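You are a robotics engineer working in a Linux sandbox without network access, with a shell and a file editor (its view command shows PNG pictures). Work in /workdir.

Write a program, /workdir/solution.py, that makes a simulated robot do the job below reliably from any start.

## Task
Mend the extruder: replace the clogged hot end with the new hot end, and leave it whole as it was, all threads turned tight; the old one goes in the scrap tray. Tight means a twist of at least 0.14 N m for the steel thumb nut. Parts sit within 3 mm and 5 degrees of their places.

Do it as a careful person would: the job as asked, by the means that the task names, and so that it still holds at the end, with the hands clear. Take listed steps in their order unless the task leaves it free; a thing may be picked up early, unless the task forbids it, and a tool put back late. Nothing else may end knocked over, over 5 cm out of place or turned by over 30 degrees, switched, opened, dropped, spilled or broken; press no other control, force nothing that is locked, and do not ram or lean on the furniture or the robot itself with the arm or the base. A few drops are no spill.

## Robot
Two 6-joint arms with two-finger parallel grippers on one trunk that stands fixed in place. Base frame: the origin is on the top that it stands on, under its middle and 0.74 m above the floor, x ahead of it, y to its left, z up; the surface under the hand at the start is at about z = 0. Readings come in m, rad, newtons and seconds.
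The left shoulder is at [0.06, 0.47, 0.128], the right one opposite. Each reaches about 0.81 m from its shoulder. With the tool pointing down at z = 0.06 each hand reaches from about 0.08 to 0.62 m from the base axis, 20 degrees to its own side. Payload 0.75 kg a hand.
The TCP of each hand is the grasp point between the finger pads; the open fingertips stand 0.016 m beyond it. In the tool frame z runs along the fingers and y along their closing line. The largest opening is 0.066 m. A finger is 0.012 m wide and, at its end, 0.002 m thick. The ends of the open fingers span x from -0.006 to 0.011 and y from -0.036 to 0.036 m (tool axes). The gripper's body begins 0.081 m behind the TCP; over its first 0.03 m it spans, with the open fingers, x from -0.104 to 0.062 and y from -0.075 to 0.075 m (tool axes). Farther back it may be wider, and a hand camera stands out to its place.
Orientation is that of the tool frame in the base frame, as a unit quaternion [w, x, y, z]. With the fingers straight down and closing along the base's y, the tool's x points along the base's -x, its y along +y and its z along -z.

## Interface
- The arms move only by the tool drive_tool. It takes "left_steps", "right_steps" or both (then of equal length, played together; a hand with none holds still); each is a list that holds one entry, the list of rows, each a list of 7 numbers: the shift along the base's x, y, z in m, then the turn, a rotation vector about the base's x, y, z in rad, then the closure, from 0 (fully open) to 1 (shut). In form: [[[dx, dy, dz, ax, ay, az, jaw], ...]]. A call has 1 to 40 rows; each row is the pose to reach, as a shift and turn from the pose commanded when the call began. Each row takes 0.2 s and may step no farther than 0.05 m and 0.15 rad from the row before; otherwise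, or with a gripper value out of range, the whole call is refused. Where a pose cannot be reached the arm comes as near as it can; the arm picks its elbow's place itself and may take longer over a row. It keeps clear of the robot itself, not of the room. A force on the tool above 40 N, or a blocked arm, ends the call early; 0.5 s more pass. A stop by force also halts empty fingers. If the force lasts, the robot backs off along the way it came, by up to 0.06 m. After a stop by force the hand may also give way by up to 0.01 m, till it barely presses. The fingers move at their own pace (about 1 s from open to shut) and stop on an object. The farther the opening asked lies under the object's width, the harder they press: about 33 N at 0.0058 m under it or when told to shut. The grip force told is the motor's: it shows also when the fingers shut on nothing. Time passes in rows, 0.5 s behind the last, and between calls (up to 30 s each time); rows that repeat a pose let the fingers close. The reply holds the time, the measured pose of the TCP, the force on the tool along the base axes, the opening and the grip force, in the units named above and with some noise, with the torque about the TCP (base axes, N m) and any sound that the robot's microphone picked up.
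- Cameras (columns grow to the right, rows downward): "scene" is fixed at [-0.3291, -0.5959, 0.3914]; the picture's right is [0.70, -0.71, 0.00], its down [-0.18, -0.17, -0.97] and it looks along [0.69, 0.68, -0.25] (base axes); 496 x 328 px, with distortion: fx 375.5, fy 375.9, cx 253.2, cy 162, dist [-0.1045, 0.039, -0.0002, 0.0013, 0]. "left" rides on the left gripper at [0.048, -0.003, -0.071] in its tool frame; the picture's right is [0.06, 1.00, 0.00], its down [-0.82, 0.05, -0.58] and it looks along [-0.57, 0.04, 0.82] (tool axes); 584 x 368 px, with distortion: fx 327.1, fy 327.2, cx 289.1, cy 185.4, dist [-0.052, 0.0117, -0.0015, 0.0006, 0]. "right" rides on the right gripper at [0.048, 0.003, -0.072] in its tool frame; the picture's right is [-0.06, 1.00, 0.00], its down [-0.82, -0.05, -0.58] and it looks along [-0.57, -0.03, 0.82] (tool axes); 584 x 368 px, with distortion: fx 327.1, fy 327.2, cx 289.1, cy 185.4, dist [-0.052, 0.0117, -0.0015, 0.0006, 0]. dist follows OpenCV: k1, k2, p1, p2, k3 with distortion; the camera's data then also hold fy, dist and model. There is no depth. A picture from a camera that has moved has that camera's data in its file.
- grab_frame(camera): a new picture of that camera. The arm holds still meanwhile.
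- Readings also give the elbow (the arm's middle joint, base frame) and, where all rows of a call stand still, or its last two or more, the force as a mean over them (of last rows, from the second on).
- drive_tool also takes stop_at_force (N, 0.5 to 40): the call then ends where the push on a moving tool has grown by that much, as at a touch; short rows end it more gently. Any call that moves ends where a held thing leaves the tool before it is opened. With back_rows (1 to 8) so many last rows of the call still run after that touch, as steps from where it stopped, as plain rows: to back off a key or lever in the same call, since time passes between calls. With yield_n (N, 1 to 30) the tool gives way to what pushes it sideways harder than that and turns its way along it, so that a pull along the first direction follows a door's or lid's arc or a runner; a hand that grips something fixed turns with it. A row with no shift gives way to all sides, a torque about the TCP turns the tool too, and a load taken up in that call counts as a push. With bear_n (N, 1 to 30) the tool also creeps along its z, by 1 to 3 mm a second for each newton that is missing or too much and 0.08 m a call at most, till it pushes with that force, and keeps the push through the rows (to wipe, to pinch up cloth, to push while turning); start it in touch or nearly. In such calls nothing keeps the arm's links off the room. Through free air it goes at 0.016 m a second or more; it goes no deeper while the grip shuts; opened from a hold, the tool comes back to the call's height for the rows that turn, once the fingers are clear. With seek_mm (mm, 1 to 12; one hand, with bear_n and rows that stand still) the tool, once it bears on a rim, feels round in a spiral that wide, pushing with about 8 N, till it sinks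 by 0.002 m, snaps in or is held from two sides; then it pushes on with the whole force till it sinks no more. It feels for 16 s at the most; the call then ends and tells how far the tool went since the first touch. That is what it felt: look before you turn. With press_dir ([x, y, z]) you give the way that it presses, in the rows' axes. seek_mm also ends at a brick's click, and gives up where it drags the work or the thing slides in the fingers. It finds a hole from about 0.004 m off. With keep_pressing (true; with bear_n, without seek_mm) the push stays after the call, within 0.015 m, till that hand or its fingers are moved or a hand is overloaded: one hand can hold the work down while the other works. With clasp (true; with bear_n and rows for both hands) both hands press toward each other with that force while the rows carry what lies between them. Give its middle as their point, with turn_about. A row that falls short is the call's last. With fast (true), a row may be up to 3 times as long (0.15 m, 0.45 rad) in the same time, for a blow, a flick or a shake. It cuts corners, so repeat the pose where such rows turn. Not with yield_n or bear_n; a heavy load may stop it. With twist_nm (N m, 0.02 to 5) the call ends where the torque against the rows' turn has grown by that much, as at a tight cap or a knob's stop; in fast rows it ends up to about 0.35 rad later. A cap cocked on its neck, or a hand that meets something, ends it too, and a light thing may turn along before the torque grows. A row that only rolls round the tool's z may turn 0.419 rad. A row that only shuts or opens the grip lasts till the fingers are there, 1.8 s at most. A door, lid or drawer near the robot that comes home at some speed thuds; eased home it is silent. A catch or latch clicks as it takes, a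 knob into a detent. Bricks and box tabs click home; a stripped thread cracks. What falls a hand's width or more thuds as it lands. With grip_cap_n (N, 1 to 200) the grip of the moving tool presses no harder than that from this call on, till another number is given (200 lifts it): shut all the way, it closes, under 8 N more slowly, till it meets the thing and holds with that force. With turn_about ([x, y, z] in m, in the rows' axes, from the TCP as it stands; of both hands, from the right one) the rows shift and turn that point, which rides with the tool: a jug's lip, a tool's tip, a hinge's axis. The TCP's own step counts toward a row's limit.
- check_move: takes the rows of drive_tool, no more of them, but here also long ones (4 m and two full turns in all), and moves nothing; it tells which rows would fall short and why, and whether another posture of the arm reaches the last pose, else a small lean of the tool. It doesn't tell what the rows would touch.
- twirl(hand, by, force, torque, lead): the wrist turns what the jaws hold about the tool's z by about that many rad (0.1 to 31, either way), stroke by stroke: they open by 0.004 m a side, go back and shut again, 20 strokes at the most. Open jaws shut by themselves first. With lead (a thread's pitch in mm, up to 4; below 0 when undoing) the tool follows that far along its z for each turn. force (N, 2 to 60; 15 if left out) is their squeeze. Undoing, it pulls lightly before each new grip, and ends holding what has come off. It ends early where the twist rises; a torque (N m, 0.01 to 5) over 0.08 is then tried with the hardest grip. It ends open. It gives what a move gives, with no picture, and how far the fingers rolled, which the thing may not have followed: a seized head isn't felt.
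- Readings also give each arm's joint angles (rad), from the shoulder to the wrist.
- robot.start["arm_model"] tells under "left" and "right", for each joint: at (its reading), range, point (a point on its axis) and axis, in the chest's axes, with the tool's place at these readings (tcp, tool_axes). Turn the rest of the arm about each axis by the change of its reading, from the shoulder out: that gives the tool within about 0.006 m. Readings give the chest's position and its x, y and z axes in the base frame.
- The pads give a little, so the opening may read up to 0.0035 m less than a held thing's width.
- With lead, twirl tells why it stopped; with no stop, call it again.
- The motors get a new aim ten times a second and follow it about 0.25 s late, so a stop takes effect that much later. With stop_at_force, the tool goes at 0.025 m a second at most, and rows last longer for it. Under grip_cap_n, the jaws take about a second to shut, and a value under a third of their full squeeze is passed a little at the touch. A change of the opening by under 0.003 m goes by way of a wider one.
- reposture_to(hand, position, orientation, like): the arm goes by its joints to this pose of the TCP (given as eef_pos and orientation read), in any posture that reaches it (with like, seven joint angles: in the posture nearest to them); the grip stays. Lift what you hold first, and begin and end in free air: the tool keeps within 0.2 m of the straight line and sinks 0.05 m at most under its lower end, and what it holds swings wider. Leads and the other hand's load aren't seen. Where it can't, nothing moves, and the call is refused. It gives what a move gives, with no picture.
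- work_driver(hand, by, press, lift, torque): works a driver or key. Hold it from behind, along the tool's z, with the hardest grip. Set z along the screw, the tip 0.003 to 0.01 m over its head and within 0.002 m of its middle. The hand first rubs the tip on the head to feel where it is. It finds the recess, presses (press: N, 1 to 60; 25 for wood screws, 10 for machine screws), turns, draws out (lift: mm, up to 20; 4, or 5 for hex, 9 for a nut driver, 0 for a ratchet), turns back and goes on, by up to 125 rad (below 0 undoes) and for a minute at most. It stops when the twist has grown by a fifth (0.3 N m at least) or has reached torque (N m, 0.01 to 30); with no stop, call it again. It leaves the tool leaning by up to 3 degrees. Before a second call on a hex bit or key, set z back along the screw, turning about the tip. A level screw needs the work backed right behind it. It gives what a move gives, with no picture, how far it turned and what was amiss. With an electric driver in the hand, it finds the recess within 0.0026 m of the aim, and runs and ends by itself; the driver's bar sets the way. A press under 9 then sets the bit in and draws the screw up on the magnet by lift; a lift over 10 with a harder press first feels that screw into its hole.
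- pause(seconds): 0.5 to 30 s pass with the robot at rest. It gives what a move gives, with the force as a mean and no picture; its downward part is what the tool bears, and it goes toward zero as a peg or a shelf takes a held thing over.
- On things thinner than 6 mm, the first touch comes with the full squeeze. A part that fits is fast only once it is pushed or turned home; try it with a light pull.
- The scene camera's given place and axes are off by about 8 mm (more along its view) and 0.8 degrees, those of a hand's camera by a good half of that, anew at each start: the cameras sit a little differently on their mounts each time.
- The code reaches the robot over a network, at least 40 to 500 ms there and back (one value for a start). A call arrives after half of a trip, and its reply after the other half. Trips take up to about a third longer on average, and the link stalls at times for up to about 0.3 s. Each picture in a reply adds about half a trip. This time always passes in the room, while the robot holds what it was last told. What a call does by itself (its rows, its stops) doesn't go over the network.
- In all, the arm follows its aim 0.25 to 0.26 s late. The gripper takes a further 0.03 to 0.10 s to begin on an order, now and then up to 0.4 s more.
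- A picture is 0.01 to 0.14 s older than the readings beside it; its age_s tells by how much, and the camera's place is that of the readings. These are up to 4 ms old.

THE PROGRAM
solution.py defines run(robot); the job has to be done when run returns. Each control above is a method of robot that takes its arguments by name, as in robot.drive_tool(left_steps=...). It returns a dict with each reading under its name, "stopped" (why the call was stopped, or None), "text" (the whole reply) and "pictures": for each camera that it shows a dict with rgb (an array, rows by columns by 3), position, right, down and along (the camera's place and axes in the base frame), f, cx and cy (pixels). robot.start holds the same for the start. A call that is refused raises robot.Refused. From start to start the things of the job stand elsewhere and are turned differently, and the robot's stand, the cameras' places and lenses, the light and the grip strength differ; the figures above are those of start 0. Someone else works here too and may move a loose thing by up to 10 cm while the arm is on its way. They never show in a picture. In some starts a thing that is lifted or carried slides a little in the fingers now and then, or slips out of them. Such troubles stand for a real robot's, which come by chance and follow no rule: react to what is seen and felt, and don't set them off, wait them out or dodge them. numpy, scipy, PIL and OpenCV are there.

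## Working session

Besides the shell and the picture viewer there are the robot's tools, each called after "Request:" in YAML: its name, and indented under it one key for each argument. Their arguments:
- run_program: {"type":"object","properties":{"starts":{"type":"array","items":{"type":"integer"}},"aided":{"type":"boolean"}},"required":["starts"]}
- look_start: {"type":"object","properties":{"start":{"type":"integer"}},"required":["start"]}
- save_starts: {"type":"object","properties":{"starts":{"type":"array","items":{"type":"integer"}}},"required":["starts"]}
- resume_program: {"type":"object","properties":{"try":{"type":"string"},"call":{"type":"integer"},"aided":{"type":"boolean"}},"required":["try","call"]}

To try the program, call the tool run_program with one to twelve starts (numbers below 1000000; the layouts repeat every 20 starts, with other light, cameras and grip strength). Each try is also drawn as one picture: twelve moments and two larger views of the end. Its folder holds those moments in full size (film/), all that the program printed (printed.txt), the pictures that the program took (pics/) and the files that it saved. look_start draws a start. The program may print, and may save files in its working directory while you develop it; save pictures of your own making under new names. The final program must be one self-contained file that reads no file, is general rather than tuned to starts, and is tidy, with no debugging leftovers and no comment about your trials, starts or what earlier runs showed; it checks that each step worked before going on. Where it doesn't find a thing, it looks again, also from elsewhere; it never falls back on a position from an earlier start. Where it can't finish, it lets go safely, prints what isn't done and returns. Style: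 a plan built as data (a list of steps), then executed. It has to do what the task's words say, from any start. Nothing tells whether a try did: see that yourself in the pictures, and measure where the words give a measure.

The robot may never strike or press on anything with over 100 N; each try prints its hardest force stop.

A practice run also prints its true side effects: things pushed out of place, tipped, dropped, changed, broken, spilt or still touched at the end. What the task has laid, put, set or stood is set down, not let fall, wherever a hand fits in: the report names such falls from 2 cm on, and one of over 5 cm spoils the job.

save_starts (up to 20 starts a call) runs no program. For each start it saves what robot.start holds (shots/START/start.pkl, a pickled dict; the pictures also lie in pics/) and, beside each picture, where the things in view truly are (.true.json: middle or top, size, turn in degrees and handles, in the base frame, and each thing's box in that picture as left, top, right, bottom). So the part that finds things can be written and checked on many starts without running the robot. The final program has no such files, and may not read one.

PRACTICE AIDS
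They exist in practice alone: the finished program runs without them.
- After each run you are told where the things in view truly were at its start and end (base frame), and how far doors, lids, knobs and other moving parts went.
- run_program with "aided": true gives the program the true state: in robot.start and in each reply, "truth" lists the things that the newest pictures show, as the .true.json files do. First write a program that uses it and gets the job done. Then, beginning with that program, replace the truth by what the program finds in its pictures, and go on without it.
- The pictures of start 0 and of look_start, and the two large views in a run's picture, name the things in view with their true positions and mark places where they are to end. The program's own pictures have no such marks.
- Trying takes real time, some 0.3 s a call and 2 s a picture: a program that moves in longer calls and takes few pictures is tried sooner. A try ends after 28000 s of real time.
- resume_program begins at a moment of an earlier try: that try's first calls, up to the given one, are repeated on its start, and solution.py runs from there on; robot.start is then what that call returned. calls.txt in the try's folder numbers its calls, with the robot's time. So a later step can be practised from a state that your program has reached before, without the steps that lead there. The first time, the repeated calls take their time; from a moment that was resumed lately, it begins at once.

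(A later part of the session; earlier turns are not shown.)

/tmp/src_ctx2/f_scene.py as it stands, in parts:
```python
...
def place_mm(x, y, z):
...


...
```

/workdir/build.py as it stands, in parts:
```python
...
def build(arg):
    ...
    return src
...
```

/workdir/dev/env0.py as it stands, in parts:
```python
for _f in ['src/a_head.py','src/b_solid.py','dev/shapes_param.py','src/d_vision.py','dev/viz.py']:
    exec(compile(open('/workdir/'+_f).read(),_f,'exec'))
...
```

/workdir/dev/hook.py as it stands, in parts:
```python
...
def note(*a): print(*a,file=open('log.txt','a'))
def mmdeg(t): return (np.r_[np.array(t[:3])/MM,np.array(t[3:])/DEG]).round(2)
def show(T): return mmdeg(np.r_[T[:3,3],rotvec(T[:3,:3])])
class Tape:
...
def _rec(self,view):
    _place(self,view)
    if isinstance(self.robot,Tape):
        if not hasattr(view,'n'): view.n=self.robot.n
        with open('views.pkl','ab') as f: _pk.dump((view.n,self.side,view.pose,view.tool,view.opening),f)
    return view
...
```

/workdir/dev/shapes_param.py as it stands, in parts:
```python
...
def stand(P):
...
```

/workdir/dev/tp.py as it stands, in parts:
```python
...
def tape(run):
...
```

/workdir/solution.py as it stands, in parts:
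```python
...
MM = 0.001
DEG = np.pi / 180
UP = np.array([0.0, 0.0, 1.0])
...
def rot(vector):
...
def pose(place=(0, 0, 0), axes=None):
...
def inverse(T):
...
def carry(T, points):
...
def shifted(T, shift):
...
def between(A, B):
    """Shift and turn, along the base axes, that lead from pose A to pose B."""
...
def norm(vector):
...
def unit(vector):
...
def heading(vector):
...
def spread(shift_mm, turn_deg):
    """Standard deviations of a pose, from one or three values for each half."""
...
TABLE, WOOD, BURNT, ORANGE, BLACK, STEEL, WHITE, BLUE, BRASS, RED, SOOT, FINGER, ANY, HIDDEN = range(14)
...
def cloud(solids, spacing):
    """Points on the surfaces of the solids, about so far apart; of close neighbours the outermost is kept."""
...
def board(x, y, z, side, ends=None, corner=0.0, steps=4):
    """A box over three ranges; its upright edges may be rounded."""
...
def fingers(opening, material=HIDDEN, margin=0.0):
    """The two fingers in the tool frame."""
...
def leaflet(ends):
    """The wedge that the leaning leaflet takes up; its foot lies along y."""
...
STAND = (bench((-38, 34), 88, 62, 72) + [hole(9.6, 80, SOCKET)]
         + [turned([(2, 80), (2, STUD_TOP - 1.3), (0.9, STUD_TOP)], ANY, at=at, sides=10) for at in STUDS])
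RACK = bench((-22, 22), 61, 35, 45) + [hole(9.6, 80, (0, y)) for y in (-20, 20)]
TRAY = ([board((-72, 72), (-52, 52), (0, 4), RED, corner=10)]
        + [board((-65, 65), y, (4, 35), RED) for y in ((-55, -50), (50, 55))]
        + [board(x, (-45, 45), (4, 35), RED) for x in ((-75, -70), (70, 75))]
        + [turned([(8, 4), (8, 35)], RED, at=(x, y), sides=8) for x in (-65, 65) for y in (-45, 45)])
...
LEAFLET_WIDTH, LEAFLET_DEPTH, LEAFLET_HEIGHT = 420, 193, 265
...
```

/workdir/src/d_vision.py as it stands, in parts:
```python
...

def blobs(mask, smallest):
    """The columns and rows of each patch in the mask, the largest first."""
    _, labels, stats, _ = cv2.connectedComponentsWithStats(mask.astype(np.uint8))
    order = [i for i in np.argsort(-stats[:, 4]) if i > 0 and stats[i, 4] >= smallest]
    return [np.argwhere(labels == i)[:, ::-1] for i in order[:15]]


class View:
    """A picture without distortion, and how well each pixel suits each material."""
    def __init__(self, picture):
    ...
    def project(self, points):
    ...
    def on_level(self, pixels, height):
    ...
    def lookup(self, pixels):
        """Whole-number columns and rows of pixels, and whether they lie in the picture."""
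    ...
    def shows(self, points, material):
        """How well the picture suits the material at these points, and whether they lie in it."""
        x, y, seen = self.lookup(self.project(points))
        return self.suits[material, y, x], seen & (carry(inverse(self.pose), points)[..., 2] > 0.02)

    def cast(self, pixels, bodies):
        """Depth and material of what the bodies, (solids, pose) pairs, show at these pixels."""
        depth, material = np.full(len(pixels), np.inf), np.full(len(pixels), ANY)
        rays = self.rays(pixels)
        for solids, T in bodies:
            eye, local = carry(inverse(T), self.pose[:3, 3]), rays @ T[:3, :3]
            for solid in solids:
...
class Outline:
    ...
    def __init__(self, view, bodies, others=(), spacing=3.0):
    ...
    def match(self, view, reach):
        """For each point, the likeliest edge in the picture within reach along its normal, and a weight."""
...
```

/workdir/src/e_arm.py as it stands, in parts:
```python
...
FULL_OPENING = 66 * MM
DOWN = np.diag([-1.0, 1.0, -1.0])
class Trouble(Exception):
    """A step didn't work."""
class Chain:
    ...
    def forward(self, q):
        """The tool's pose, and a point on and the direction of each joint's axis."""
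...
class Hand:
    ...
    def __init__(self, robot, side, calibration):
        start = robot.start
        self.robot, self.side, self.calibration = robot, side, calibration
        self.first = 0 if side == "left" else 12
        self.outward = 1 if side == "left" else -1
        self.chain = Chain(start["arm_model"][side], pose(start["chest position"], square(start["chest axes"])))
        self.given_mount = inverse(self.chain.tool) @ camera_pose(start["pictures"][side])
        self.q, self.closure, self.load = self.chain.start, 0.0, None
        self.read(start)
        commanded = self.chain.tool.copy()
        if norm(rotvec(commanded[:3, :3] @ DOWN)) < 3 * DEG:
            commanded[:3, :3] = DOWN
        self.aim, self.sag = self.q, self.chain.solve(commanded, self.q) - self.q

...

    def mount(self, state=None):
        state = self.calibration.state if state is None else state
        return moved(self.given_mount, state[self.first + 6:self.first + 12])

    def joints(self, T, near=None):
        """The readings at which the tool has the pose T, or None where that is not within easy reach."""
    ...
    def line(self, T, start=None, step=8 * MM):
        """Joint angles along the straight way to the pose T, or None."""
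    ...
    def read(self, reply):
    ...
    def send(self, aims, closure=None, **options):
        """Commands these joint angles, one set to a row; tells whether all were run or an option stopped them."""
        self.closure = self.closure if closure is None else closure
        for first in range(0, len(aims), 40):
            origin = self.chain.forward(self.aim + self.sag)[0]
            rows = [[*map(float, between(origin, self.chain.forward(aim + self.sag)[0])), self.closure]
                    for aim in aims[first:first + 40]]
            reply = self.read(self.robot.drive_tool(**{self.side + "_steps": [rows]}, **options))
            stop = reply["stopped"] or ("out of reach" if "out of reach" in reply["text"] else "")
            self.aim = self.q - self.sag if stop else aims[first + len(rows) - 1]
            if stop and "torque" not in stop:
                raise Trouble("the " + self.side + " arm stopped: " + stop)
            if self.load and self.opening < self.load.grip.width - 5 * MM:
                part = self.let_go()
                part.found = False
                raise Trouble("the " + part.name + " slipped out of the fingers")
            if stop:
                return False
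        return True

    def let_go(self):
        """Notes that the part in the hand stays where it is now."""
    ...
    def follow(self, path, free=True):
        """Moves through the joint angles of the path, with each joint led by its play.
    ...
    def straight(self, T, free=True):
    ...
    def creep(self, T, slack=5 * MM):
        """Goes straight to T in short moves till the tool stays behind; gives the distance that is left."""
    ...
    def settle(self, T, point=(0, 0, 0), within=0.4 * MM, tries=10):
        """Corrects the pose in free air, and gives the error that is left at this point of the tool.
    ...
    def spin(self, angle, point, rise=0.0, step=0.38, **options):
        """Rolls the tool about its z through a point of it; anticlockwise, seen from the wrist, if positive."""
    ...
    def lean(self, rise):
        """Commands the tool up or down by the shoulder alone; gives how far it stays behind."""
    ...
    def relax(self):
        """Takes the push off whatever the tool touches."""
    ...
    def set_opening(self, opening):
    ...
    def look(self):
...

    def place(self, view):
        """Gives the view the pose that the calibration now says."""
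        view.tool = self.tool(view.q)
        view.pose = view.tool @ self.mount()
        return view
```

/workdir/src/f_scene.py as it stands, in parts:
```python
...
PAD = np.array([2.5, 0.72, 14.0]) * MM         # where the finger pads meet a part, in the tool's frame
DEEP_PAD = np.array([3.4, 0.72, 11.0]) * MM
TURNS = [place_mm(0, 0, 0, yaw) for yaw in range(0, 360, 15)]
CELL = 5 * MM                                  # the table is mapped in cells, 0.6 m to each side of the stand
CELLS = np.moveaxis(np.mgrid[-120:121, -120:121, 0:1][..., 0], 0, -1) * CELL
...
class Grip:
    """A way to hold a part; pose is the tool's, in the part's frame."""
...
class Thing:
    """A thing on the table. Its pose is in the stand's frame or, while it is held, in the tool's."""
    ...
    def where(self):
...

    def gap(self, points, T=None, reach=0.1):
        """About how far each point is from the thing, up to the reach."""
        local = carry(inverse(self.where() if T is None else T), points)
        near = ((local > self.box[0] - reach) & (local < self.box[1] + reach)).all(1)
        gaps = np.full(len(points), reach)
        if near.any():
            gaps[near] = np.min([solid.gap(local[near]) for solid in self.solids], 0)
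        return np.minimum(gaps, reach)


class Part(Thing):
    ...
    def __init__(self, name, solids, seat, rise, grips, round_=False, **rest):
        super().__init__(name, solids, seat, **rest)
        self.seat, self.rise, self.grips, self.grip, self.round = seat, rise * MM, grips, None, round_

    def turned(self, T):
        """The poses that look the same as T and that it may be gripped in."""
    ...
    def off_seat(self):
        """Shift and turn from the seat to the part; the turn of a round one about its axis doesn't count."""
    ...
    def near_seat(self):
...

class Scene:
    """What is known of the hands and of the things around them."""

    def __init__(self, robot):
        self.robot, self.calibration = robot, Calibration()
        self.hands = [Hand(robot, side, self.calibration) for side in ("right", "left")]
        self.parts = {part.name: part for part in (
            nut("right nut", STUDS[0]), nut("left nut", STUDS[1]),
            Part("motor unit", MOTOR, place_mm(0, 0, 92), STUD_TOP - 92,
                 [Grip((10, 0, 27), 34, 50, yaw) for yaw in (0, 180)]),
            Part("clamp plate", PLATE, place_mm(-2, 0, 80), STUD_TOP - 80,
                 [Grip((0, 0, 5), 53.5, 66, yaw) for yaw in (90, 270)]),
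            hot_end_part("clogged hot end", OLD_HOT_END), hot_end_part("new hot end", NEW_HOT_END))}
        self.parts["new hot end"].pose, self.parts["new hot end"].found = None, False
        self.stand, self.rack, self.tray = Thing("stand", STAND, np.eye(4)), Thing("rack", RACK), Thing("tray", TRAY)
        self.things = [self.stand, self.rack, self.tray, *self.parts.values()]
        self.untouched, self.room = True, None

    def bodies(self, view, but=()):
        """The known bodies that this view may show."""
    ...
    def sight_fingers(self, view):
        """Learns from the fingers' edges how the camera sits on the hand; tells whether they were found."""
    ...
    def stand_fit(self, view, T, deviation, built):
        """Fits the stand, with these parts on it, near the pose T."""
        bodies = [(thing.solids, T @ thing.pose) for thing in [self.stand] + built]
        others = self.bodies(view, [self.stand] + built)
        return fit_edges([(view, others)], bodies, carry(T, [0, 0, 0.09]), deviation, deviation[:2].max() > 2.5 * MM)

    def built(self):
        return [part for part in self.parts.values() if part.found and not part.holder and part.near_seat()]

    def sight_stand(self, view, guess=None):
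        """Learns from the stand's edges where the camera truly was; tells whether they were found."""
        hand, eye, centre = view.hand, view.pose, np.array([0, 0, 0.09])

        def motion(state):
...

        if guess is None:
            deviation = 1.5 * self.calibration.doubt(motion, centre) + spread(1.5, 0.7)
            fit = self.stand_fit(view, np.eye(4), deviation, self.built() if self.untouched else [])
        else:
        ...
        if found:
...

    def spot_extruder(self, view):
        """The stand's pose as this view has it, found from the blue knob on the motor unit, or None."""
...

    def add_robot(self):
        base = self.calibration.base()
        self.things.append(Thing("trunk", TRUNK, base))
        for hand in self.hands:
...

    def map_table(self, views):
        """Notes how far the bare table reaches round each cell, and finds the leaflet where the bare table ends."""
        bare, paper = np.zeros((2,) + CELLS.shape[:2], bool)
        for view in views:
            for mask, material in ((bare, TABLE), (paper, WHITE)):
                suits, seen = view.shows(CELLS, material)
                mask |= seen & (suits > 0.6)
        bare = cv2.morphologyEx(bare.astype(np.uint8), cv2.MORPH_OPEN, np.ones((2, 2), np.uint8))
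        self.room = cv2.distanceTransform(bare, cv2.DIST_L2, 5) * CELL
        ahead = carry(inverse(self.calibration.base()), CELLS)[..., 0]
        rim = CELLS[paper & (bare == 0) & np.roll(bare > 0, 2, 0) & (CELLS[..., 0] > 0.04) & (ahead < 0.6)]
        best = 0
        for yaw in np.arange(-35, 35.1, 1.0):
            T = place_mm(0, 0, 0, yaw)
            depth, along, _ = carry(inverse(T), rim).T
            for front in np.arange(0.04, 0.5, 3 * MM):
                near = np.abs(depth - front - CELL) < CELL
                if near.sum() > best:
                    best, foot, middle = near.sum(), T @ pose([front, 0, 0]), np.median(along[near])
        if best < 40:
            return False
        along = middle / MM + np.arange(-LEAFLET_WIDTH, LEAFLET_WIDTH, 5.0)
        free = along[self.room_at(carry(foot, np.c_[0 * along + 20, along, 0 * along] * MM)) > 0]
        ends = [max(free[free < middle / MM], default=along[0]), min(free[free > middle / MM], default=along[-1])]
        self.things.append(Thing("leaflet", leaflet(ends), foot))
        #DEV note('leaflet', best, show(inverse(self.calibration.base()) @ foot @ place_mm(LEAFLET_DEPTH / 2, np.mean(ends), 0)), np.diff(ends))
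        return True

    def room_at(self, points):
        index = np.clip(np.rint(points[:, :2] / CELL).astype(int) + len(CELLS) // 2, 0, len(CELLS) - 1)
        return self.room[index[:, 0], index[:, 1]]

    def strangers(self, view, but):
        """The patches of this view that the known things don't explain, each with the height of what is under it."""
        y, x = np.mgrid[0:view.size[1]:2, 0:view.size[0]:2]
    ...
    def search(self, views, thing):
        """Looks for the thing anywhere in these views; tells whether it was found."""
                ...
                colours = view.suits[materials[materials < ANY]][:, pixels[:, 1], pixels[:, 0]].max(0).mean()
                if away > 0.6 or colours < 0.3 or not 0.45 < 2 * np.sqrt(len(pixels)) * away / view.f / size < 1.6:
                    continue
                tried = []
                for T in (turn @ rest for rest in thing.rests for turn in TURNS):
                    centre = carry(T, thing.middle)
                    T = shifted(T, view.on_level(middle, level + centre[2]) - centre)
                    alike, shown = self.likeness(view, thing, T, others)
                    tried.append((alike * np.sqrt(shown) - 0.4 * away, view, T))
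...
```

View /workdir/pics/m.png

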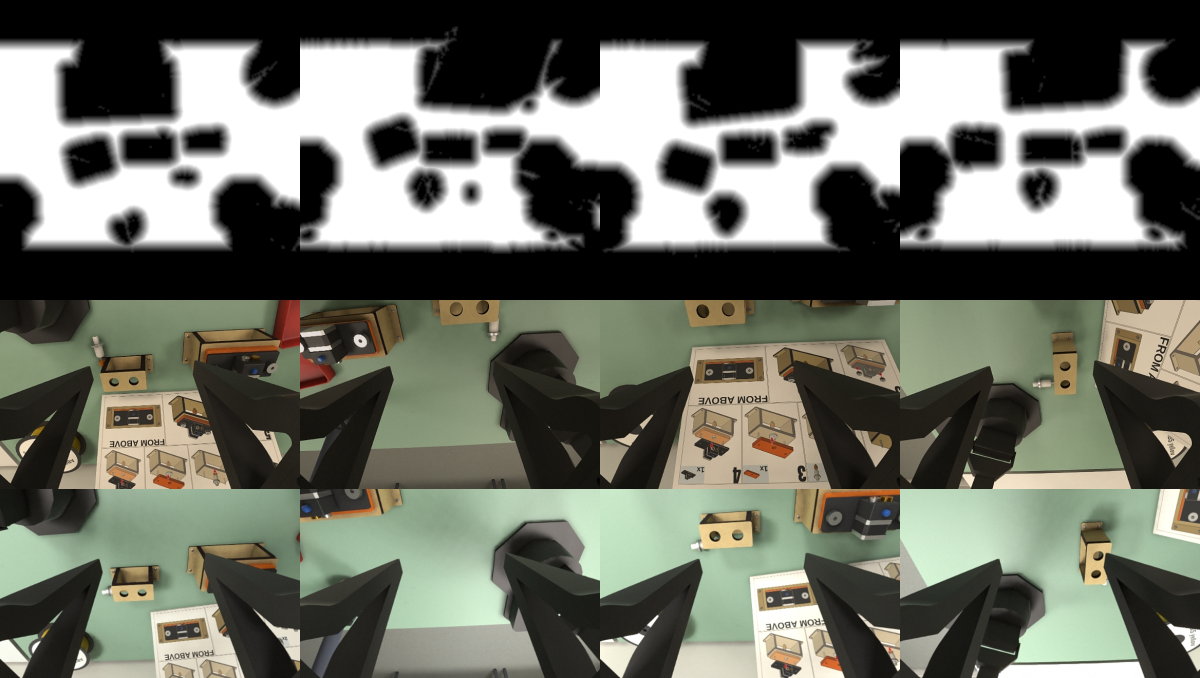

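```bash
cd /workdir && python - <<'E'
def sub(f,a,b,n=1):
    s=open(f).read();assert a in s,(f,a);open(f,'w').write(s.replace(a,b,n))
sub('src/d_vision.py','''        x, y, seen = self.lookup(self.project(points))
        return self.suits[material, y, x], seen & (carry(inverse(self.pose), points)[..., 2] > 0.02)
''','''        x, y, seen = self.lookup(self.project(points))
        suits = cv2.erode(self.suits[material], np.ones((3, 3), np.uint8))
        return suits[y, x], seen & (carry(inverse(self.pose), points)[..., 2] > 0.02)

    def in_sight(self, points, bodies):
        """Which of the points lie in the picture, and not behind the bodies."""
        pixels, depth = self.project(points), carry(inverse(self.pose), points)[:, 2]
        return self.lookup(pixels)[2] & (depth > 0.02) & (self.cast(pixels, bodies)[0] > depth - 3 * MM)
''')
s=open('src/f_scene.py').read()
a=s.index('    def map_table');b=s.index('    def room_at')
s=s[:a]+'''    def map_table(self, views):
        """Notes how far the bare table reaches round each cell."""
        bare = cv2.morphologyEx(seen_as(TABLE, views).astype(np.uint8), cv2.MORPH_OPEN, np.ones((3, 3), np.uint8))
        self.room = cv2.distanceTransform(bare, cv2.DIST_L2, 5) * CELL

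    def spot_leaflet(self, views):
        """Finds the leaflet's foot, the longest straight line where paper begins behind the stand."""
        bare = self.room > 0
        rim = CELLS[seen_as(WHITE, views) & ~bare & np.roll(bare, 2, 0)]
        best = 40
        for yaw in range(-35, 36):
            T = place_mm(0, 0, 0, yaw)
            depth, along, _ = carry(inverse(T), rim).T
            for front in np.arange(0.04, 0.33, 3 * MM):
                near = (np.abs(depth - front - CELL) < CELL) & (rim[:, 0] < 0.36)
                if near.sum() > best:
                    best, foot = near.sum(), T @ pose([front, np.median(along[near]), 0])
        if best > 40:
            along = np.arange(-LEAFLET_WIDTH, LEAFLET_WIDTH, 5.0)
            free = along[self.room_at(carry(foot, np.outer(along, [0, MM, 0]) + [0.02, 0, 0])) > 1.5 * CELL]
            ends = [max(free[free < 0], default=along[0]), min(free[free > 0], default=along[-1])]
            self.things.append(Thing("leaflet", leaflet(ends), foot))
            #DEV note('leaflet', best, show(inverse(self.calibration.base()) @ foot @ place_mm(LEAFLET_DEPTH / 2, np.mean(ends), 0)), np.diff(ends))

    def blind_spots(self):
        """Patches of the table, the nearest first, that neither were seen bare nor have a known thing on them."""
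        cells = CELLS.reshape(-1, 3) + 2 * MM * UP
        clear = np.min([thing.gap(cells, reach=0.02) for thing in self.things if thing.found and not thing.holder], 0)
        unknown = (clear.reshape(self.room.shape) > CELL) & (self.room == 0)
        unknown = cv2.morphologyEx(unknown.astype(np.uint8), cv2.MORPH_OPEN, np.ones((2, 2), np.uint8))
        patches = [CELLS[patch[:, 1], patch[:, 0]] for patch in blobs(unknown, 8, 40) if len(patch) < 900]
        return sorted(patches, key=lambda patch: norm(patch.mean(0)))

'''+s[b:]
s=s.replace('''class Scene:''','''def seen_as(material, views):
    """The cells of the table where any of the views shows this material."""
    return np.any([(suits > 0.6) & seen for suits, seen in (view.shows(CELLS, material) for view in views)], 0)


class Scene:''')
s=s.replace('''                for T in (turn @ rest for rest in thing.rests for turn in TURNS):
                    centre = carry(T, thing.middle)
                    T = shifted(T, view.on_level(middle, level + centre[2]) - centre)
''','''                for T, anchor in ((turn @ rest, anchor) for rest in thing.rests for turn in TURNS for anchor in anchors):
                    centre = carry(T, anchor)
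                    T = shifted(T, view.on_level(middle, level + centre[2]) - centre)
''').replace('''        for view in views:
            others = self.bodies(view, [thing])
            for pixels, level''','''        length = thing.box[1] - thing.box[0]
        anchors = [thing.middle + part * length * UP for part in ((0, 0.2, -0.2) if length.argmax() == 2 else (0,))]
        for view in views:
            others = self.bodies(view, [thing])
            for pixels, level''').replace('''if away > 0.6 or colours < 0.3 or not 0.45 <''','''if away > 0.5 or colours < 0.3 or not 0.4 <''')
open('src/f_scene.py','w').write(s)
sub('src/d_vision.py','def blobs(mask, smallest):','def blobs(mask, smallest, most=15):');sub('src/d_vision.py','order[:15]','order[:most]')
sub('src/e_arm.py','''    def mount(self''','''    def skeleton(self, q):
        """Where the shoulder, the elbow and the wrist are."""
        points = self.chain.forward(q + self.calibration.state[self.first:self.first + 6])[1]
        return carry(self.calibration.base(), points[[1, 2, 4]])

    def mount(self''')
sub('src/e_arm.py','''        self.q, self.closure, self.load = self.chain.start, 0.0, None
''','''        self.q, self.closure, self.load, self.parked = self.chain.start, 0.0, None, False
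        self.blank = View(start["pictures"][side])
''')
sub('src/e_arm.py','''    def place(self, view):''','''    def imagine(self, q):
        """A view with the camera's place at these joint angles, to tell what it could show."""
        view = copy(self.blank)
        view.hand, view.q, view.opening = self, q, self.opening if self.load else FULL_OPENING
        return self.place(view)

    def place(self, view):''')
sub('src/e_arm.py','''        self.closure = self.closure if closure is None else closure
''','''        self.closure, self.parked = self.closure if closure is None else closure, False
''')
E
cat > src/g_way.py <<'E'

# ---------------------------------------------------------------- finding room for the hands

BACK = pose([0, 0, -45 * MM])                  # from a grip to where the hand looks at the part first
SIGHT = unit([-0.42, 0, 1])                    # a line from the camera, in the tool's axes, that the fingers leave free
WIDE_BERTH = 14 * MM


@lru_cache(None)
def gripper_points(opening_mm):
    """Points on the gripper, in the tool's frame, and how far each has to keep from things."""
    h = opening_mm / 2
    body = [board((-104, 62), (-75, 75), (-125, -81), HIDDEN), board((32, 66), (-20, 20), (-81, -58), HIDDEN),
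            *(board((-30, 25), y, (-81, -40), HIDDEN) for y in ((h + 5, h + 42), (-h - 42, -h - 5)))]
    points = np.vstack([cloud(fingers(opening_mm * MM)[::2], 3 * MM), cloud(body, 9 * MM)])
    return points, np.clip(0.11 * (15 * MM - points[:, 2]), 0, 9 * MM) + 1.5 * MM


def clearance(scene, hand, q, opening, but=(), berth=0.0):
    """The room round the arm and its load at these joint angles, as a multiple of what is needed."""
    tool, (shoulder, elbow, wrist) = hand.tool(q), hand.skeleton(q)
    points, margins = gripper_points(round(opening / MM))
    if hand.load and hand.load not in but:
        load = carry(hand.load.pose, hand.load.points[::3])
        points, margins = np.vstack([points, load]), np.r_[margins, np.full(len(load), 1.5 * MM)]
    points = carry(tool, points)
    upper = elbow - shoulder
    along = np.clip((points - shoulder) @ upper / (upper @ upper), 0, 1)
    gaps = np.minimum(np.linalg.norm(points - shoulder - along[:, None] * upper, axis=1) - 45 * MM, points[:, 2])
    bones = np.vstack([np.linspace(elbow, wrist, 8), np.linspace(wrist, carry(tool, [0, 0, -0.14]), 3)])
    gaps, thickness = np.r_[gaps, bones[:, 2] - 45 * MM], np.r_[np.zeros(len(points)), np.full(len(bones), 45 * MM)]
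    points, margins = np.vstack([points, bones]), np.r_[margins, np.full(len(bones), 8 * MM)]
    for thing in scene.things:
        if thing.pose is not None and thing.holder is None and thing not in but:
            gaps = np.minimum(gaps, thing.gap(points, reach=thickness + 35 * MM) - thickness)
    return float((gaps / (margins + berth)).min())


def route(scene, hand, goal):
    """Joint angles that lead up, across and down to the goal, no higher than needed; or None."""
    def room(q, berth=0.0):
        return clearance(scene, hand, q, hand.opening, berth=berth)

    def leg(q, level, inward):
        T = hand.tool(q)
        rise = max(level - T[2, 3], 0.0)
        towards = unit((hand.skeleton(q)[0] - T[:3, 3]) * [1, 1, 0])
        path = hand.line(shifted(T, rise * (UP + inward * towards)), q, 15 * MM) if rise else []
        least = min(1.0, room(q) - 0.2) if path else None
        return [q] + path if path is not None and all(room(p) >= least for p in path) else None

    lowest = min(hand.tool()[2, 3], hand.tool(goal)[2, 3])
    for inward, berth in ((0, WIDE_BERTH), (0.7, WIDE_BERTH), (0, WIDE_BERTH / 3), (-0.7, WIDE_BERTH / 3)):
        for level in np.arange(lowest, max(lowest, 0.33) + 0.01, 0.025):
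            up, down = leg(hand.q, level, inward), leg(goal, level, inward)
            if up and down:
                far = norm(hand.tool(up[-1])[:3, 3] - hand.tool(down[-1])[:3, 3])
                across = np.linspace(up[-1], down[-1], 2 + int(max(far / 0.02, np.abs(down[-1] - up[-1]).max() / 0.12)))
                if all(room(q, berth) >= 1 for q in across):
                    return up[1:] + list(across[1:]) + down[-2::-1]
    return None


def travel(scene, hand, T):
    """Takes the hand to the pose T, after the other one has made way."""
    for other in scene.hands:
        if other is not hand:
            park(scene, other)
    goal = hand.joints(T)
    path = None if goal is None else route(scene, hand, goal)
    #DEV note('travel', hand.side, show(T)[:3], None if path is None else (len(path), round(max(hand.tool(q)[2, 3] for q in path), 3)))
    if path is None:
        raise Trouble("there is no free way for the " + hand.side + " hand")
    hand.follow(path)


def overhead(scene, hand, x, y, z, yaw=0):
    """A pose with the fingers down, in the base frame and mirrored for the right hand."""
    return scene.calibration.base() @ place_mm(x, hand.outward * y, z, hand.outward * yaw) @ pose(axes=DOWN)


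def park(scene, hand):
    if not hand.parked:
        path = route(scene, hand, hand.joints(overhead(scene, hand, 250, 400, 310)))
        if path is None:
            raise Trouble("the " + hand.side + " hand cannot make way")
        hand.follow(path)
        hand.parked = True


def strain(hand, q):
    """How awkward a posture is: far out, close in, or near the wrist's stops."""
    shoulder, _, wrist = hand.skeleton(q)
    reach = norm(wrist - shoulder)
    return (2 * reach + 25 * max(reach - 0.53, 0) + 15 * max(0.25 - reach, 0) + 0.2 * abs(q[3])
            + 3 * max(0.7 - q[4], q[4] - 2.0, 0) + 2 * max(abs(q[5]) - 2.6, 0))


def stance(scene, hand, part, T, grip, held=None):
    """What it costs to have the part at T in this grip, to come and go; infinite where there is no room."""
    tool = T @ (grip.pose if held is None else inverse(held))
    q = hand.joints(tool)
    if q is None:
        return np.inf
    rise = part.rise + 15 * MM if norm(T[:3, 3] - part.seat[:3, 3]) < 10 * MM else 35 * MM
    rooms = []
    for other, opening in ((tool, grip.opening), (tool @ BACK, FULL_OPENING), (shifted(tool, rise * UP), grip.opening)):
        near = hand.joints(other, q)
        rooms.append(0 if near is None else clearance(scene, hand, near, opening, [part]))
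        if rooms[-1] < 1:
            return np.inf
    return grip.cost + strain(hand, q) - sum(min(room, 2.5) for room in rooms) / 2


def onward_costs(scene, part, grips, ends):
    """For each hand and grip, the least cost of the poses where the part may go; these may be None for any."""
    return {(hand, grip): 0.0 if ends is None else min((stance(scene, hand, part, T, grip) for T in ends), default=np.inf)
            for hand in scene.hands for grip in grips}


def best_grip(scene, part, at, onward):
    """The hand, the part's pose and the grip that suit best to take the part from there, or None."""
    choices = [(cost + stance(scene, hand, part, T, grip), hand, T, grip)
               for (hand, grip), cost in onward.items() if cost < np.inf for T in part.turned(at)]
    best = min(choices, key=lambda choice: choice[0], default=(np.inf,))
    #DEV if best[0] < np.inf: note('best grip', part.name, round(best[0], 2), best[1].side, show(best[2] @ best[3].pose), sum(c[0] < np.inf for c in choices))
    return best[1:] if best[0] < np.inf else None


def best_place(scene, part, poses, enough=60):
    """Of the first of these poses that the held part can be brought to, the one that suits best."""
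    choices = []
    for T in poses:
        cost = stance(scene, part.holder, part, T, part.grip, part.pose)
        if cost < np.inf:
            turn = np.abs(part.holder.joints(T @ inverse(part.pose)) - part.holder.q)[3:].sum()
            choices.append((cost + 0.1 * turn, T))
        if len(choices) == enough:
            break
    if not choices:
        raise Trouble("there is no room to put the " + part.name)
    return min(choices, key=lambda choice: choice[0])[1]


def free_spots(scene, part, hand):
    """Poses for the part on the bare table, out of the way of the other work; the handiest come first."""
    half = norm(part.box[1] - part.box[0]) / 2
    cells = CELLS[::4, ::4][scene.room[::4, ::4] > 25 * MM]
    reach = np.linalg.norm((cells - hand.skeleton(hand.q)[0])[:, :2], axis=1)
    cells, reach = cells[(reach > 0.2) & (reach < 0.54)], reach[(reach > 0.2) & (reach < 0.54)]
    costs = np.linalg.norm(cells, axis=1) + 0.8 * np.abs(reach - 0.36)
    others = [thing for thing in scene.things if thing.pose is not None and thing is not part]
    for thing in others:
        wanted = half + (70 if thing is scene.stand or thing.name == "new hot end" else 45) * MM
        costs += 4 * (wanted - thing.gap(cells + 3 * MM * UP, reach=wanted))
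    for cell in cells[np.argsort(costs)][:80]:
        for T in (turn @ part.rests[0] for turn in TURNS[::2]):
            T = shifted(T, (cell - carry(T, part.middle)) * [1, 1, 0])
            points = carry(T, part.points[::5])
            if scene.room_at(points).min() > 15 * MM and min(thing.gap(points).min() for thing in others) > 28 * MM:
                yield T


def places_in_tray(scene, part):
    """Poses for a hot end that lies on the floor of the tray."""
    for x, y in ((0, 0), (22, 0), (-22, 0), (0, 18), (0, -18)):
        for T in (turn @ part.rests[0] for turn in TURNS):
            T = shifted(T, np.array([x, y, 4]) * MM - carry(T, part.middle) * [1, 1, 0])
            if (np.abs(carry(T, part.points)[:, :2]).max(0) < np.array([64, 44]) * MM).all():
                yield scene.tray.pose @ T


def viewpoint(target, yaw, pitch, distance, hand):
    """The tool's pose from which its camera sees the target, in front of the fingertips."""
    axes = place_mm(0, 0, 0, yaw, pitch)[:3, :3] @ DOWN
    return pose(target - axes @ (hand.mount()[:3, 3] + distance * SIGHT), axes)


def viewpoints(scene, points, distance, but=()):
    """The hands and poses from which these points are best seen, the best first."""
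    choices = []
    for hand in scene.hands:
        for yaw, pitch in ((yaw, pitch) for yaw in range(0, 360, 45) for pitch in (0, 15, -20)):
            T = viewpoint(points.mean(0), yaw, pitch, distance, hand)
            q = hand.joints(T)
            if q is not None and clearance(scene, hand, q, FULL_OPENING, berth=WIDE_BERTH) >= 1:
                view = hand.imagine(q)
                shown = view.in_sight(points, scene.bodies(view, but)).mean()
                choices.append((strain(hand, q) - 6 * shown + 0.05 * np.abs(q - hand.q).sum() + 0.4 * hand.parked, hand, T))
    return [choice[1:] for choice in sorted(choices, key=lambda choice: choice[0])]
E
python - <<'E'
def sub(f,a,b,n=1):
    s=open(f).read();assert a in s,(f,a);open(f,'w').write(s.replace(a,b,n))
sub('/workdir/src/f_scene.py','''    def gap(self, points, T=None, reach=0.1):
        """About how far each point is from the thing, up to the reach."""
        local = carry(inverse(self.where() if T is None else T), points)
        near = ((local > self.box[0] - reach) & (local < self.box[1] + reach)).all(1)
        gaps = np.full(len(points), reach)
''','''    def gap(self, points, reach=0.1):
        """About how far each point is from the thing, up to the reach."""
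        local = carry(inverse(self.where()), points)
        near = np.maximum(self.box[0] - local, local - self.box[1]).max(1) < reach
        gaps = np.full(len(points), np.inf)
''')
E
cat > src/h_looking.py <<'E'

# ---------------------------------------------------------------- looking around

SWEEP = [(130, 40, 0), (110, 260, 0), (240, 260, 0), (270, 390, -90), (280, 160, -90), (160, 150, -135),
         (220, 270, 180)]                                                     # x, y and yaw of the hand, high up
ROUND_THE_STAND = [(0, 0, 230), (-45, -15, 230), (-90, -20, 230), (-90, 0, 200), (-125, -10, 200), (-60, 0, 190),
                   (-20, -25, 190), (35, 0, 190), (-70, -30, 190), (-10, 0, 165)]    # yaw, pitch and distance


def look_from(scene, hand, T):
    """A view from this pose with the fingers open, or None if the hand can't get there."""
    q = hand.joints(T)
    if q is None or route(scene, hand, q) is None:
        return None
    travel(scene, hand, T)
    hand.set_opening(FULL_OPENING)
    return hand.look()


def sweep(scene, hand):
    """Views of this hand's side of the table, one after the other."""
    for x, y, yaw in SWEEP:
        view = look_from(scene, hand, overhead(scene, hand, x, y, 285, yaw))
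        if view:
            yield view


def circle(scene, hand, farther=0.0):
    """Views of the stand from several sides."""
    for yaw, pitch, distance in ROUND_THE_STAND:
        T = viewpoint(np.array([0, 0, 0.09]), hand.outward * yaw, pitch, distance * MM + farther, hand)
        view = look_from(scene, hand, T)
        if view:
            yield view


def find_extruder(scene):
    """Finds the stand, whose frame is the frame of the job from then on."""
    for view in (view for hand in scene.hands for view in sweep(scene, hand)):
        scene.sight_fingers(view)
        T = scene.spot_extruder(view)
        if T is not None:
            base = inverse(T) @ scene.calibration.base()
            scene.calibration.state[24:] = [base[0, 3], base[1, 3], heading(base[:3, 0])]
            T = view.hand.tool(view.q) @ inverse(view.tool) @ T
            for thing in [scene.stand, *scene.parts.values()]:
                thing.found = thing.name != "new hot end"
            scene.sight_stand(view.hand.place(view), T)
            scene.add_robot()
            return
    raise Trouble("the extruder is not in sight")


def calibrate(scene, side):
    """Learns how this hand truly stands, from its own fingers and from the stand."""
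    hand = scene.hands[side == "left"]
    for view in circle(scene, hand, 50 * MM):
        if scene.sight_fingers(view):
            T = scene.spot_extruder(view)
            if T is not None and scene.sight_stand(view, T):
                break
    else:
        raise Trouble("the " + side + " camera doesn't show the fingers and the extruder")
    if sum(scene.sight_fingers(view) & scene.sight_stand(view) for view in circle(scene, hand)) < 2:
        raise Trouble("the " + side + " hand has too few views of the extruder")


def survey(scene):
    """Maps the bare table and finds what stands on it."""
    views = [view for hand in scene.hands[::-1] for view in sweep(scene, hand)]
    scene.map_table(views)
    if not any(thing.name == "leaflet" for thing in scene.things):
        scene.spot_leaflet(views)
    for thing in (scene.rack, scene.tray, scene.parts["new hot end"]):
        scene.search(views, thing)
    for thing in (scene.tray, scene.parts["new hot end"]):
        if not thing.found:
            find(scene, thing)


def watch(scene, points, distance, count, but=()):
    """Views of these points from so many sides, one after the other."""
    used = []
    for hand, T in viewpoints(scene, points, distance, but):
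        if len(used) < count and all(T[:3, 0] @ axis < 0.5 for axis in used):
            view = look_from(scene, hand, T)
            if view:
                used.append(T[:3, 0])
                yield view


def spot(scene, view, thing):
    """Finds the thing in this view, near where it was or else anywhere; tells whether it is there."""
    T = scene.match(view, thing, thing.pose, spread([4, 4, 2], [2.5, 2.5, 4]))
    if T is not None:
        thing.pose = T
    thing.found = T is not None or scene.search([view], thing)
    return thing.found


def find(scene, thing):
    """Looks for a thing where it last was, then all over the table, then into the corners."""
    thing.found = False
    if thing.pose is not None:
        points = carry(thing.pose, thing.points[::1 + len(thing.points) // 60])
        for view in watch(scene, points, 0.24, 2, [thing]):
            scene.sight_stand(view)
            if spot(scene, view, thing):
                return
        views = []
        for view in (view for hand in sorted(scene.hands, key=lambda hand: hand.parked) for view in sweep(scene, hand)):
            views.append(view)
            if scene.search([view], thing):
                return
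        scene.map_table(views)
    for patch in scene.blind_spots()[:12]:
        if any(scene.search([view], thing) for view in watch(scene, patch + 10 * MM * UP, 0.24, 2, [thing])):
            return
    raise Trouble("the " + thing.name + " is not in sight")


def look_in_hand(scene, part, view=None):
    """Finds how the part lies in the fingers."""
    hand = part.holder
    view = view or hand.look()
    for deviation in (spread([2, 1, 2], [2, 4, 2]), spread([6, 2, 6], [4, 14, 4])):
        T = scene.match(view, part, view.tool @ part.pose, deviation, view.tool[:3, :3])
        if T is not None:
            part.pose = inverse(view.tool) @ T
            #DEV note('in hand', part.name, mmdeg(between(inverse(part.grip.pose), part.pose)))
            return True
    return False
E
cat > src/i_steps.py <<'E'

# ---------------------------------------------------------------- taking and putting

SHIFTING_GRIPS = [Grip((0, 0, z), width, width + 16, tilt=tilt, roll=roll, pad=DEEP_PAD, cost=cost + abs(tilt - 83) / 40)
                  for z, width, cost in ((-11, 17, 0), (12, 11, 0.7), (-43, 14.5, 1.0))
                  for tilt in (83, 63, 103) for roll in (0, 180)]
NEARBY = [(0, 0), (0, 0), (1.3, 0), (-1.3, 0), (0, 1.3), (0, -1.3), (1.8, 1.8), (-1.8, -1.8), (1.8, -1.8), (-1.8, 1.8)]


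def close_on(hand, part, grip):
    hand.set_opening(0)
    if abs(hand.opening - grip.width) > 3 * MM:
        raise Trouble("the fingers haven't got the " + part.name)


def take_hold(hand, part, grip):
    part.pose, part.holder, part.grip, hand.load = inverse(hand.tool()) @ part.pose, hand, grip, part


def reach_for(scene, part, onward):
    """Brings a hand before the part and looks at it, till it lies still there; gives the hand and the grip."""
    for _ in range(5):
        if not part.found:
            find(scene, part)
        choice = best_grip(scene, part, part.pose, onward)
        if choice is None:
            return None
        hand, part.pose, grip = choice
        before = part.pose @ grip.pose
        travel(scene, hand, before @ BACK)
        hand.set_opening(FULL_OPENING)
        view = hand.look()
        if part.near_seat():
            scene.sight_stand(view)
        if spot(scene, view, part) and norm(between(before, part.pose @ grip.pose) / spread(7, 10)) < 1:
            return hand, grip
    raise Trouble("the " + part.name + " is not where it was seen")


def pick_up(scene, part, onward):
    """Grips the part and lifts it clear; tells whether there was room for a hand."""
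    choice = reach_for(scene, part, onward)
    if choice is None:
        return False
    hand, grip = choice
    T, rise = part.pose @ grip.pose, part.rise + 8 * MM if part.near_seat() else 22 * MM
    hand.set_opening(grip.opening)
    hand.settle(T @ BACK, PAD, 1.5 * MM, 3)
    if hand.creep(T @ pose([0, 0, -4 * MM])) > 5 * MM:
        raise Trouble("the fingers met something beside the " + part.name)
    hand.settle(T, PAD, 0.7 * MM, 5)
    close_on(hand, part, grip)
    take_hold(hand, part, grip)
    above = shifted(hand.tool(), rise * UP)
    if hand.creep(above, 9 * MM) > 9 * MM:
        raise Trouble("the " + part.name + " sticks")
    hand.straight(above)
    if not look_in_hand(scene, part):
        raise Trouble("the " + part.name + " doesn't lie right in the fingers")
    return True


def back_off(hand, opening):
    hand.set_opening(opening)
    hand.straight(hand.tool() @ BACK)


def release(scene, part):
    """Lets go of the part where it rests, draws back and checks that it is still there."""
    hand = part.holder
    hand.relax()
    hand.let_go()
    back_off(hand, part.grip.opening)
    hand.set_opening(FULL_OPENING)
    view = hand.look()
    if part.near_seat():
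        scene.sight_stand(view)
    if not spot(scene, view, part):
        find(scene, part)


def set_down(scene, part, T):
    """Lowers the held part to the pose T, till it is felt to rest there, and lets go."""
    hand = part.holder
    travel(scene, hand, shifted(T, 18 * MM * UP) @ inverse(part.pose))
    look_in_hand(scene, part)
    hand.settle(shifted(T, 6 * MM * UP) @ inverse(part.pose), PAD, 2 * MM, 2)
    left = hand.creep(shifted(T, -20 * MM * UP) @ inverse(part.pose), 4 * MM)
    #DEV note('set down', part.name, 'height', round(left / MM - 20, 1))
    if not 4 * MM < left < 29 * MM:
        raise Trouble("the " + part.name + " doesn't come to rest where it should")
    release(scene, part)


def set_aside(scene, part):
    set_down(scene, part, best_place(scene, part, free_spots(scene, part, part.holder), 16))


def fetch(scene, part, ends):
    """Picks up the part in a grip that suits one of these poses; if need be, it is first moved to a free spot."""
    for _ in range(3):
        if part.holder:
            return
        onward = onward_costs(scene, part, part.grips, ends)
        if not pick_up(scene, part, onward):
            shifting = SHIFTING_GRIPS if part.name.endswith("hot end") else part.grips
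            if not pick_up(scene, part, onward_costs(scene, part, shifting, None)):
                break
            spots = (T for T in free_spots(scene, part, part.holder) if best_grip(scene, part, T, onward))
            set_down(scene, part, best_place(scene, part, spots, 8))
    if not part.holder:
        raise Trouble("no hand can get at the " + part.name)


def enter(scene, part, seat, depth):
    """Brings the held part over its seat and lets the studs or the hole take it, by up to this depth."""
    hand, entry = part.holder, part.box[0, 2] * UP

    def over(height, shift=(0, 0)):
        return shifted(seat, np.r_[shift, 0] * MM + (part.rise + height) * UP) @ inverse(part.pose)

    def align(height, shift, within):
        view = hand.look()
        seen = scene.sight_stand(view) & look_in_hand(scene, part, view)
        hand.settle(over(height, shift), carry(part.pose, entry), within)
        return seen

    travel(scene, hand, over(18 * MM))
    if not align(8 * MM, (0, 0), 1.5 * MM):
        raise Trouble("the " + part.name + " and the stand are not both in sight")
    for shift in NEARBY:
        align(3 * MM, shift, 0.4 * MM)
        hand.lean(seat[2, 3] + part.rise - depth - part.where()[2, 3])
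        #DEV note('enter', part.name, shift, mmdeg(part.off_seat()))
        if part.off_seat()[2] < part.rise - 3 * MM:
            return
        hand.lean(depth)
        hand.straight(over(7 * MM))
    raise Trouble("the " + part.name + " doesn't find its seat")


def seated(part):
    off = part.off_seat()
    #DEV note('off seat', part.name, mmdeg(off))
    return part.found and not part.holder and norm(off[:3]) < 2.2 * MM and norm(off[3:]) < 3.5 * DEG


# ---------------------------------------------------------------- the nuts

STROKE = 5.4                   # rad; nearly all that the wrist can roll
PITCH = 0.7 * MM
BESIDE_MOTOR = 25.5 * MM       # the opening at which the fingers pass between a nut and the motor
WRIST_STIFFNESS = 5.0          # N m for each rad that the wrist's roll trails its command
TIGHT, FIRM = 0.14, 0.24       # N m: what the job asks for, and what is aimed at


def round_nut(hand, part, height, roll):
    """The tool's pose with the pads round a nut at this height over its seat, and the wrist rolled so far."""
    T = shifted(part.seat, height * UP) @ part.grips[0].pose
    q = hand.joints(T) if hand.joints(T) is not None else hand.joints(T @ place_mm(0, 0, 0, 90))
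    if q is None:
        return None
    yaw = heading(hand.tool(q)[:3, 0]) - heading(T[:3, 0]) + q[5] - roll
    return shifted(part.seat, height * UP) @ pose(axes=rot(yaw * UP)) @ part.grips[0].pose


def nut_hand(scene, part):
    """The hand that reaches this nut's stud with the least strain."""
    def cost(hand):
        T = round_nut(hand, part, 30 * MM, 0.0)
        return np.inf if T is None else strain(hand, hand.joints(T))
    return min(scene.hands, key=cost)


def come_to_nut(scene, part, roll):
    """Puts the open fingers round a nut that is on its stud; gives the hand and the nut's height."""
    hand = nut_hand(scene, part)
    travel(scene, hand, round_nut(hand, part, 38 * MM, roll))
    hand.set_opening(FULL_OPENING)
    view = hand.look()
    if not (scene.sight_stand(view) and spot(scene, view, part) and part.near_seat()):
        raise Trouble("the " + part.name + " is not seen on its stud")
    height = max(part.off_seat()[2], 0.0) if part.off_seat()[2] > 1.2 * MM else 0.0
    hand.set_opening(BESIDE_MOTOR)
    hand.settle(round_nut(hand, part, height + 13 * MM, roll), PAD, 0.8 * MM, 6)
    if hand.creep(round_nut(hand, part, height + 2 * MM, roll)) > 5 * MM:
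        raise Trouble("the fingers met something beside the " + part.name)
    hand.settle(round_nut(hand, part, height, roll), PAD, 0.7 * MM, 4)
    return hand, height


def grip_again(hand, part, height, roll):
    """Opens the fingers a little, rolls the wrist back and grips the nut anew."""
    hand.set_opening(BESIDE_MOTOR)
    hand.spin(hand.aim[5] - roll, PAD)
    hand.settle(round_nut(hand, part, height, roll), PAD, 1.3 * MM, 4)
    close_on(hand, part, part.grips[0])


def comes_off(hand):
    """Whether the nut in the fingers follows a light pull; if not, the pull is taken back."""
    aim = hand.aim
    behind = hand.lean(8 * MM)
    #DEV note('pull', round(behind / MM, 1))
    if behind > 5 * MM:
        hand.send([aim])
    return behind <= 5 * MM


def unscrew(scene, part):
    """Turns the nut off its stud, and ends holding it."""
    hand, height = come_to_nut(scene, part, STROKE / 2)
    close_on(hand, part, part.grips[0])
    scene.untouched = False
    for _ in range(16):
        rise = PITCH * STROKE / (2 * np.pi) * (height < 4.2 * MM)
        hand.spin(STROKE, PAD, rise)
        height += rise
        part.pose = shifted(part.seat, height * UP)
        if height > 3.8 * MM and comes_off(hand):
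            grip = part.grips[0]
            part.pose = hand.tool() @ inverse(grip.pose)
            take_hold(hand, part, grip)
            hand.straight(shifted(hand.tool(), 16 * MM * UP))
            if not look_in_hand(scene, part):
                raise Trouble("the " + part.name + " doesn't lie right in the fingers")
            return
        grip_again(hand, part, height, STROKE / 2)
    raise Trouble("the " + part.name + " doesn't come off")


def start_thread(scene, part):
    """Sets the held nut on its stud and turns it till the thread has taken it; gives the hand."""
    hand = part.holder
    wanted = round_nut(hand, part, 20 * MM, -STROKE / 2) @ part.pose
    enter(scene, part, part.seat @ pose(axes=rot(heading(wanted[:3, 0]) * UP)), 9 * MM)
    middle, height = part.pose[:3, 3], part.off_seat()[2]
    hand.let_go()
    for _ in range(4):
        hand.spin(-STROKE, middle, -PITCH)
        if not comes_off(hand):
            hand.relax()
            return hand
        hand.lean(-9 * MM)
        hand.relax()
        grip_again(hand, part, height, -STROKE / 2)
        middle = PAD
    raise Trouble("the thread doesn't take the " + part.name)


def twist_home(hand):
    """Turns the gripped nut on in short steps till the twist is firm or grows no more; gives the most that was felt."""
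    slack, twists = hand.aim[5] - hand.q[5], []
    for _ in range(22):
        hand.spin(-0.12, PAD)
        twists.append(WRIST_STIFFNESS * (hand.aim[5] - hand.q[5] - slack))
        #DEV note('  twist', round(hand.q[5], 3), round(twists[-1], 3))
        if twists[-1] >= FIRM or len(twists) - np.argmax(twists) > 5:
            break
    hand.relax()
    return max(twists)


def screw_down(hand, part, height):
    """Runs the nut down its thread and makes it tight."""
    tries, best = 0, 0.0
    for _ in range(20):
        grip_again(hand, part, height, -STROKE / 2)
        if best < 0.1 and hand.spin(-STROKE, PAD, -PITCH * (height > 0), twist_nm=0.11):
            height = max(height - PITCH * STROKE / (2 * np.pi), 0.0)
            continue
        if best < 0.1:
            grip_again(hand, part, height, -STROKE / 2)
        best = max(best, twist_home(hand))
        if best >= 0.1:
            height, tries = 0.0, tries + 1
        if best >= FIRM - 0.03 or tries == 3:
            break
    part.pose, part.twist = part.seat, best
    #DEV note('tightened', part.name, round(best, 3), tries)


# ---------------------------------------------------------------- the steps of the job

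def off_the_extruder(part):
    return part.found and not part.holder and part.centre()[2] < 45 * MM and norm(part.centre()[:2]) > 50 * MM


def take_off_nut(scene, name):
    part = scene.parts[name]
    if not part.found:
        find(scene, part)
    if not part.holder and part.near_seat():
        unscrew(scene, part)
    take_off(scene, name)


def take_off(scene, name):
    part = scene.parts[name]
    if not part.found:
        find(scene, part)
    if not off_the_extruder(part):
        fetch(scene, part, None)
        set_aside(scene, part)
    if not off_the_extruder(part):
        raise Trouble("the " + name + " is not on the table")


def in_tray(scene, part):
    local = carry(inverse(scene.tray.pose) @ part.where(), part.points)
    return part.found and not part.holder and (np.abs(local).max(0) < np.array([78, 58, 45]) * MM).all()


def scrap(scene, name):
    part = scene.parts[name]
    if not part.found:
        find(scene, part)
    if not part.holder:
        find(scene, scene.tray)
    if not in_tray(scene, part):
        fetch(scene, part, list(places_in_tray(scene, part)))
        for _ in range(3):
            T, before = best_place(scene, part, places_in_tray(scene, part)), scene.tray.pose
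            travel(scene, part.holder, shifted(T, 50 * MM * UP) @ inverse(part.pose))
            if not spot(scene, part.holder.look(), scene.tray):
                raise Trouble("the tray is not where it was")
            if norm(between(before, scene.tray.pose) / spread(8, 8)) < 1:
                break
        set_down(scene, part, best_place(scene, part, places_in_tray(scene, part)))
    if not in_tray(scene, part):
        raise Trouble("the " + name + " is not in the tray")


def put_on(scene, name):
    part = scene.parts[name]
    if not part.found:
        find(scene, part)
    if not seated(part):
        fetch(scene, part, part.turned(part.seat))
        hand, seat = part.holder, best_place(scene, part, part.turned(part.seat))
        enter(scene, part, seat, 8 * MM)
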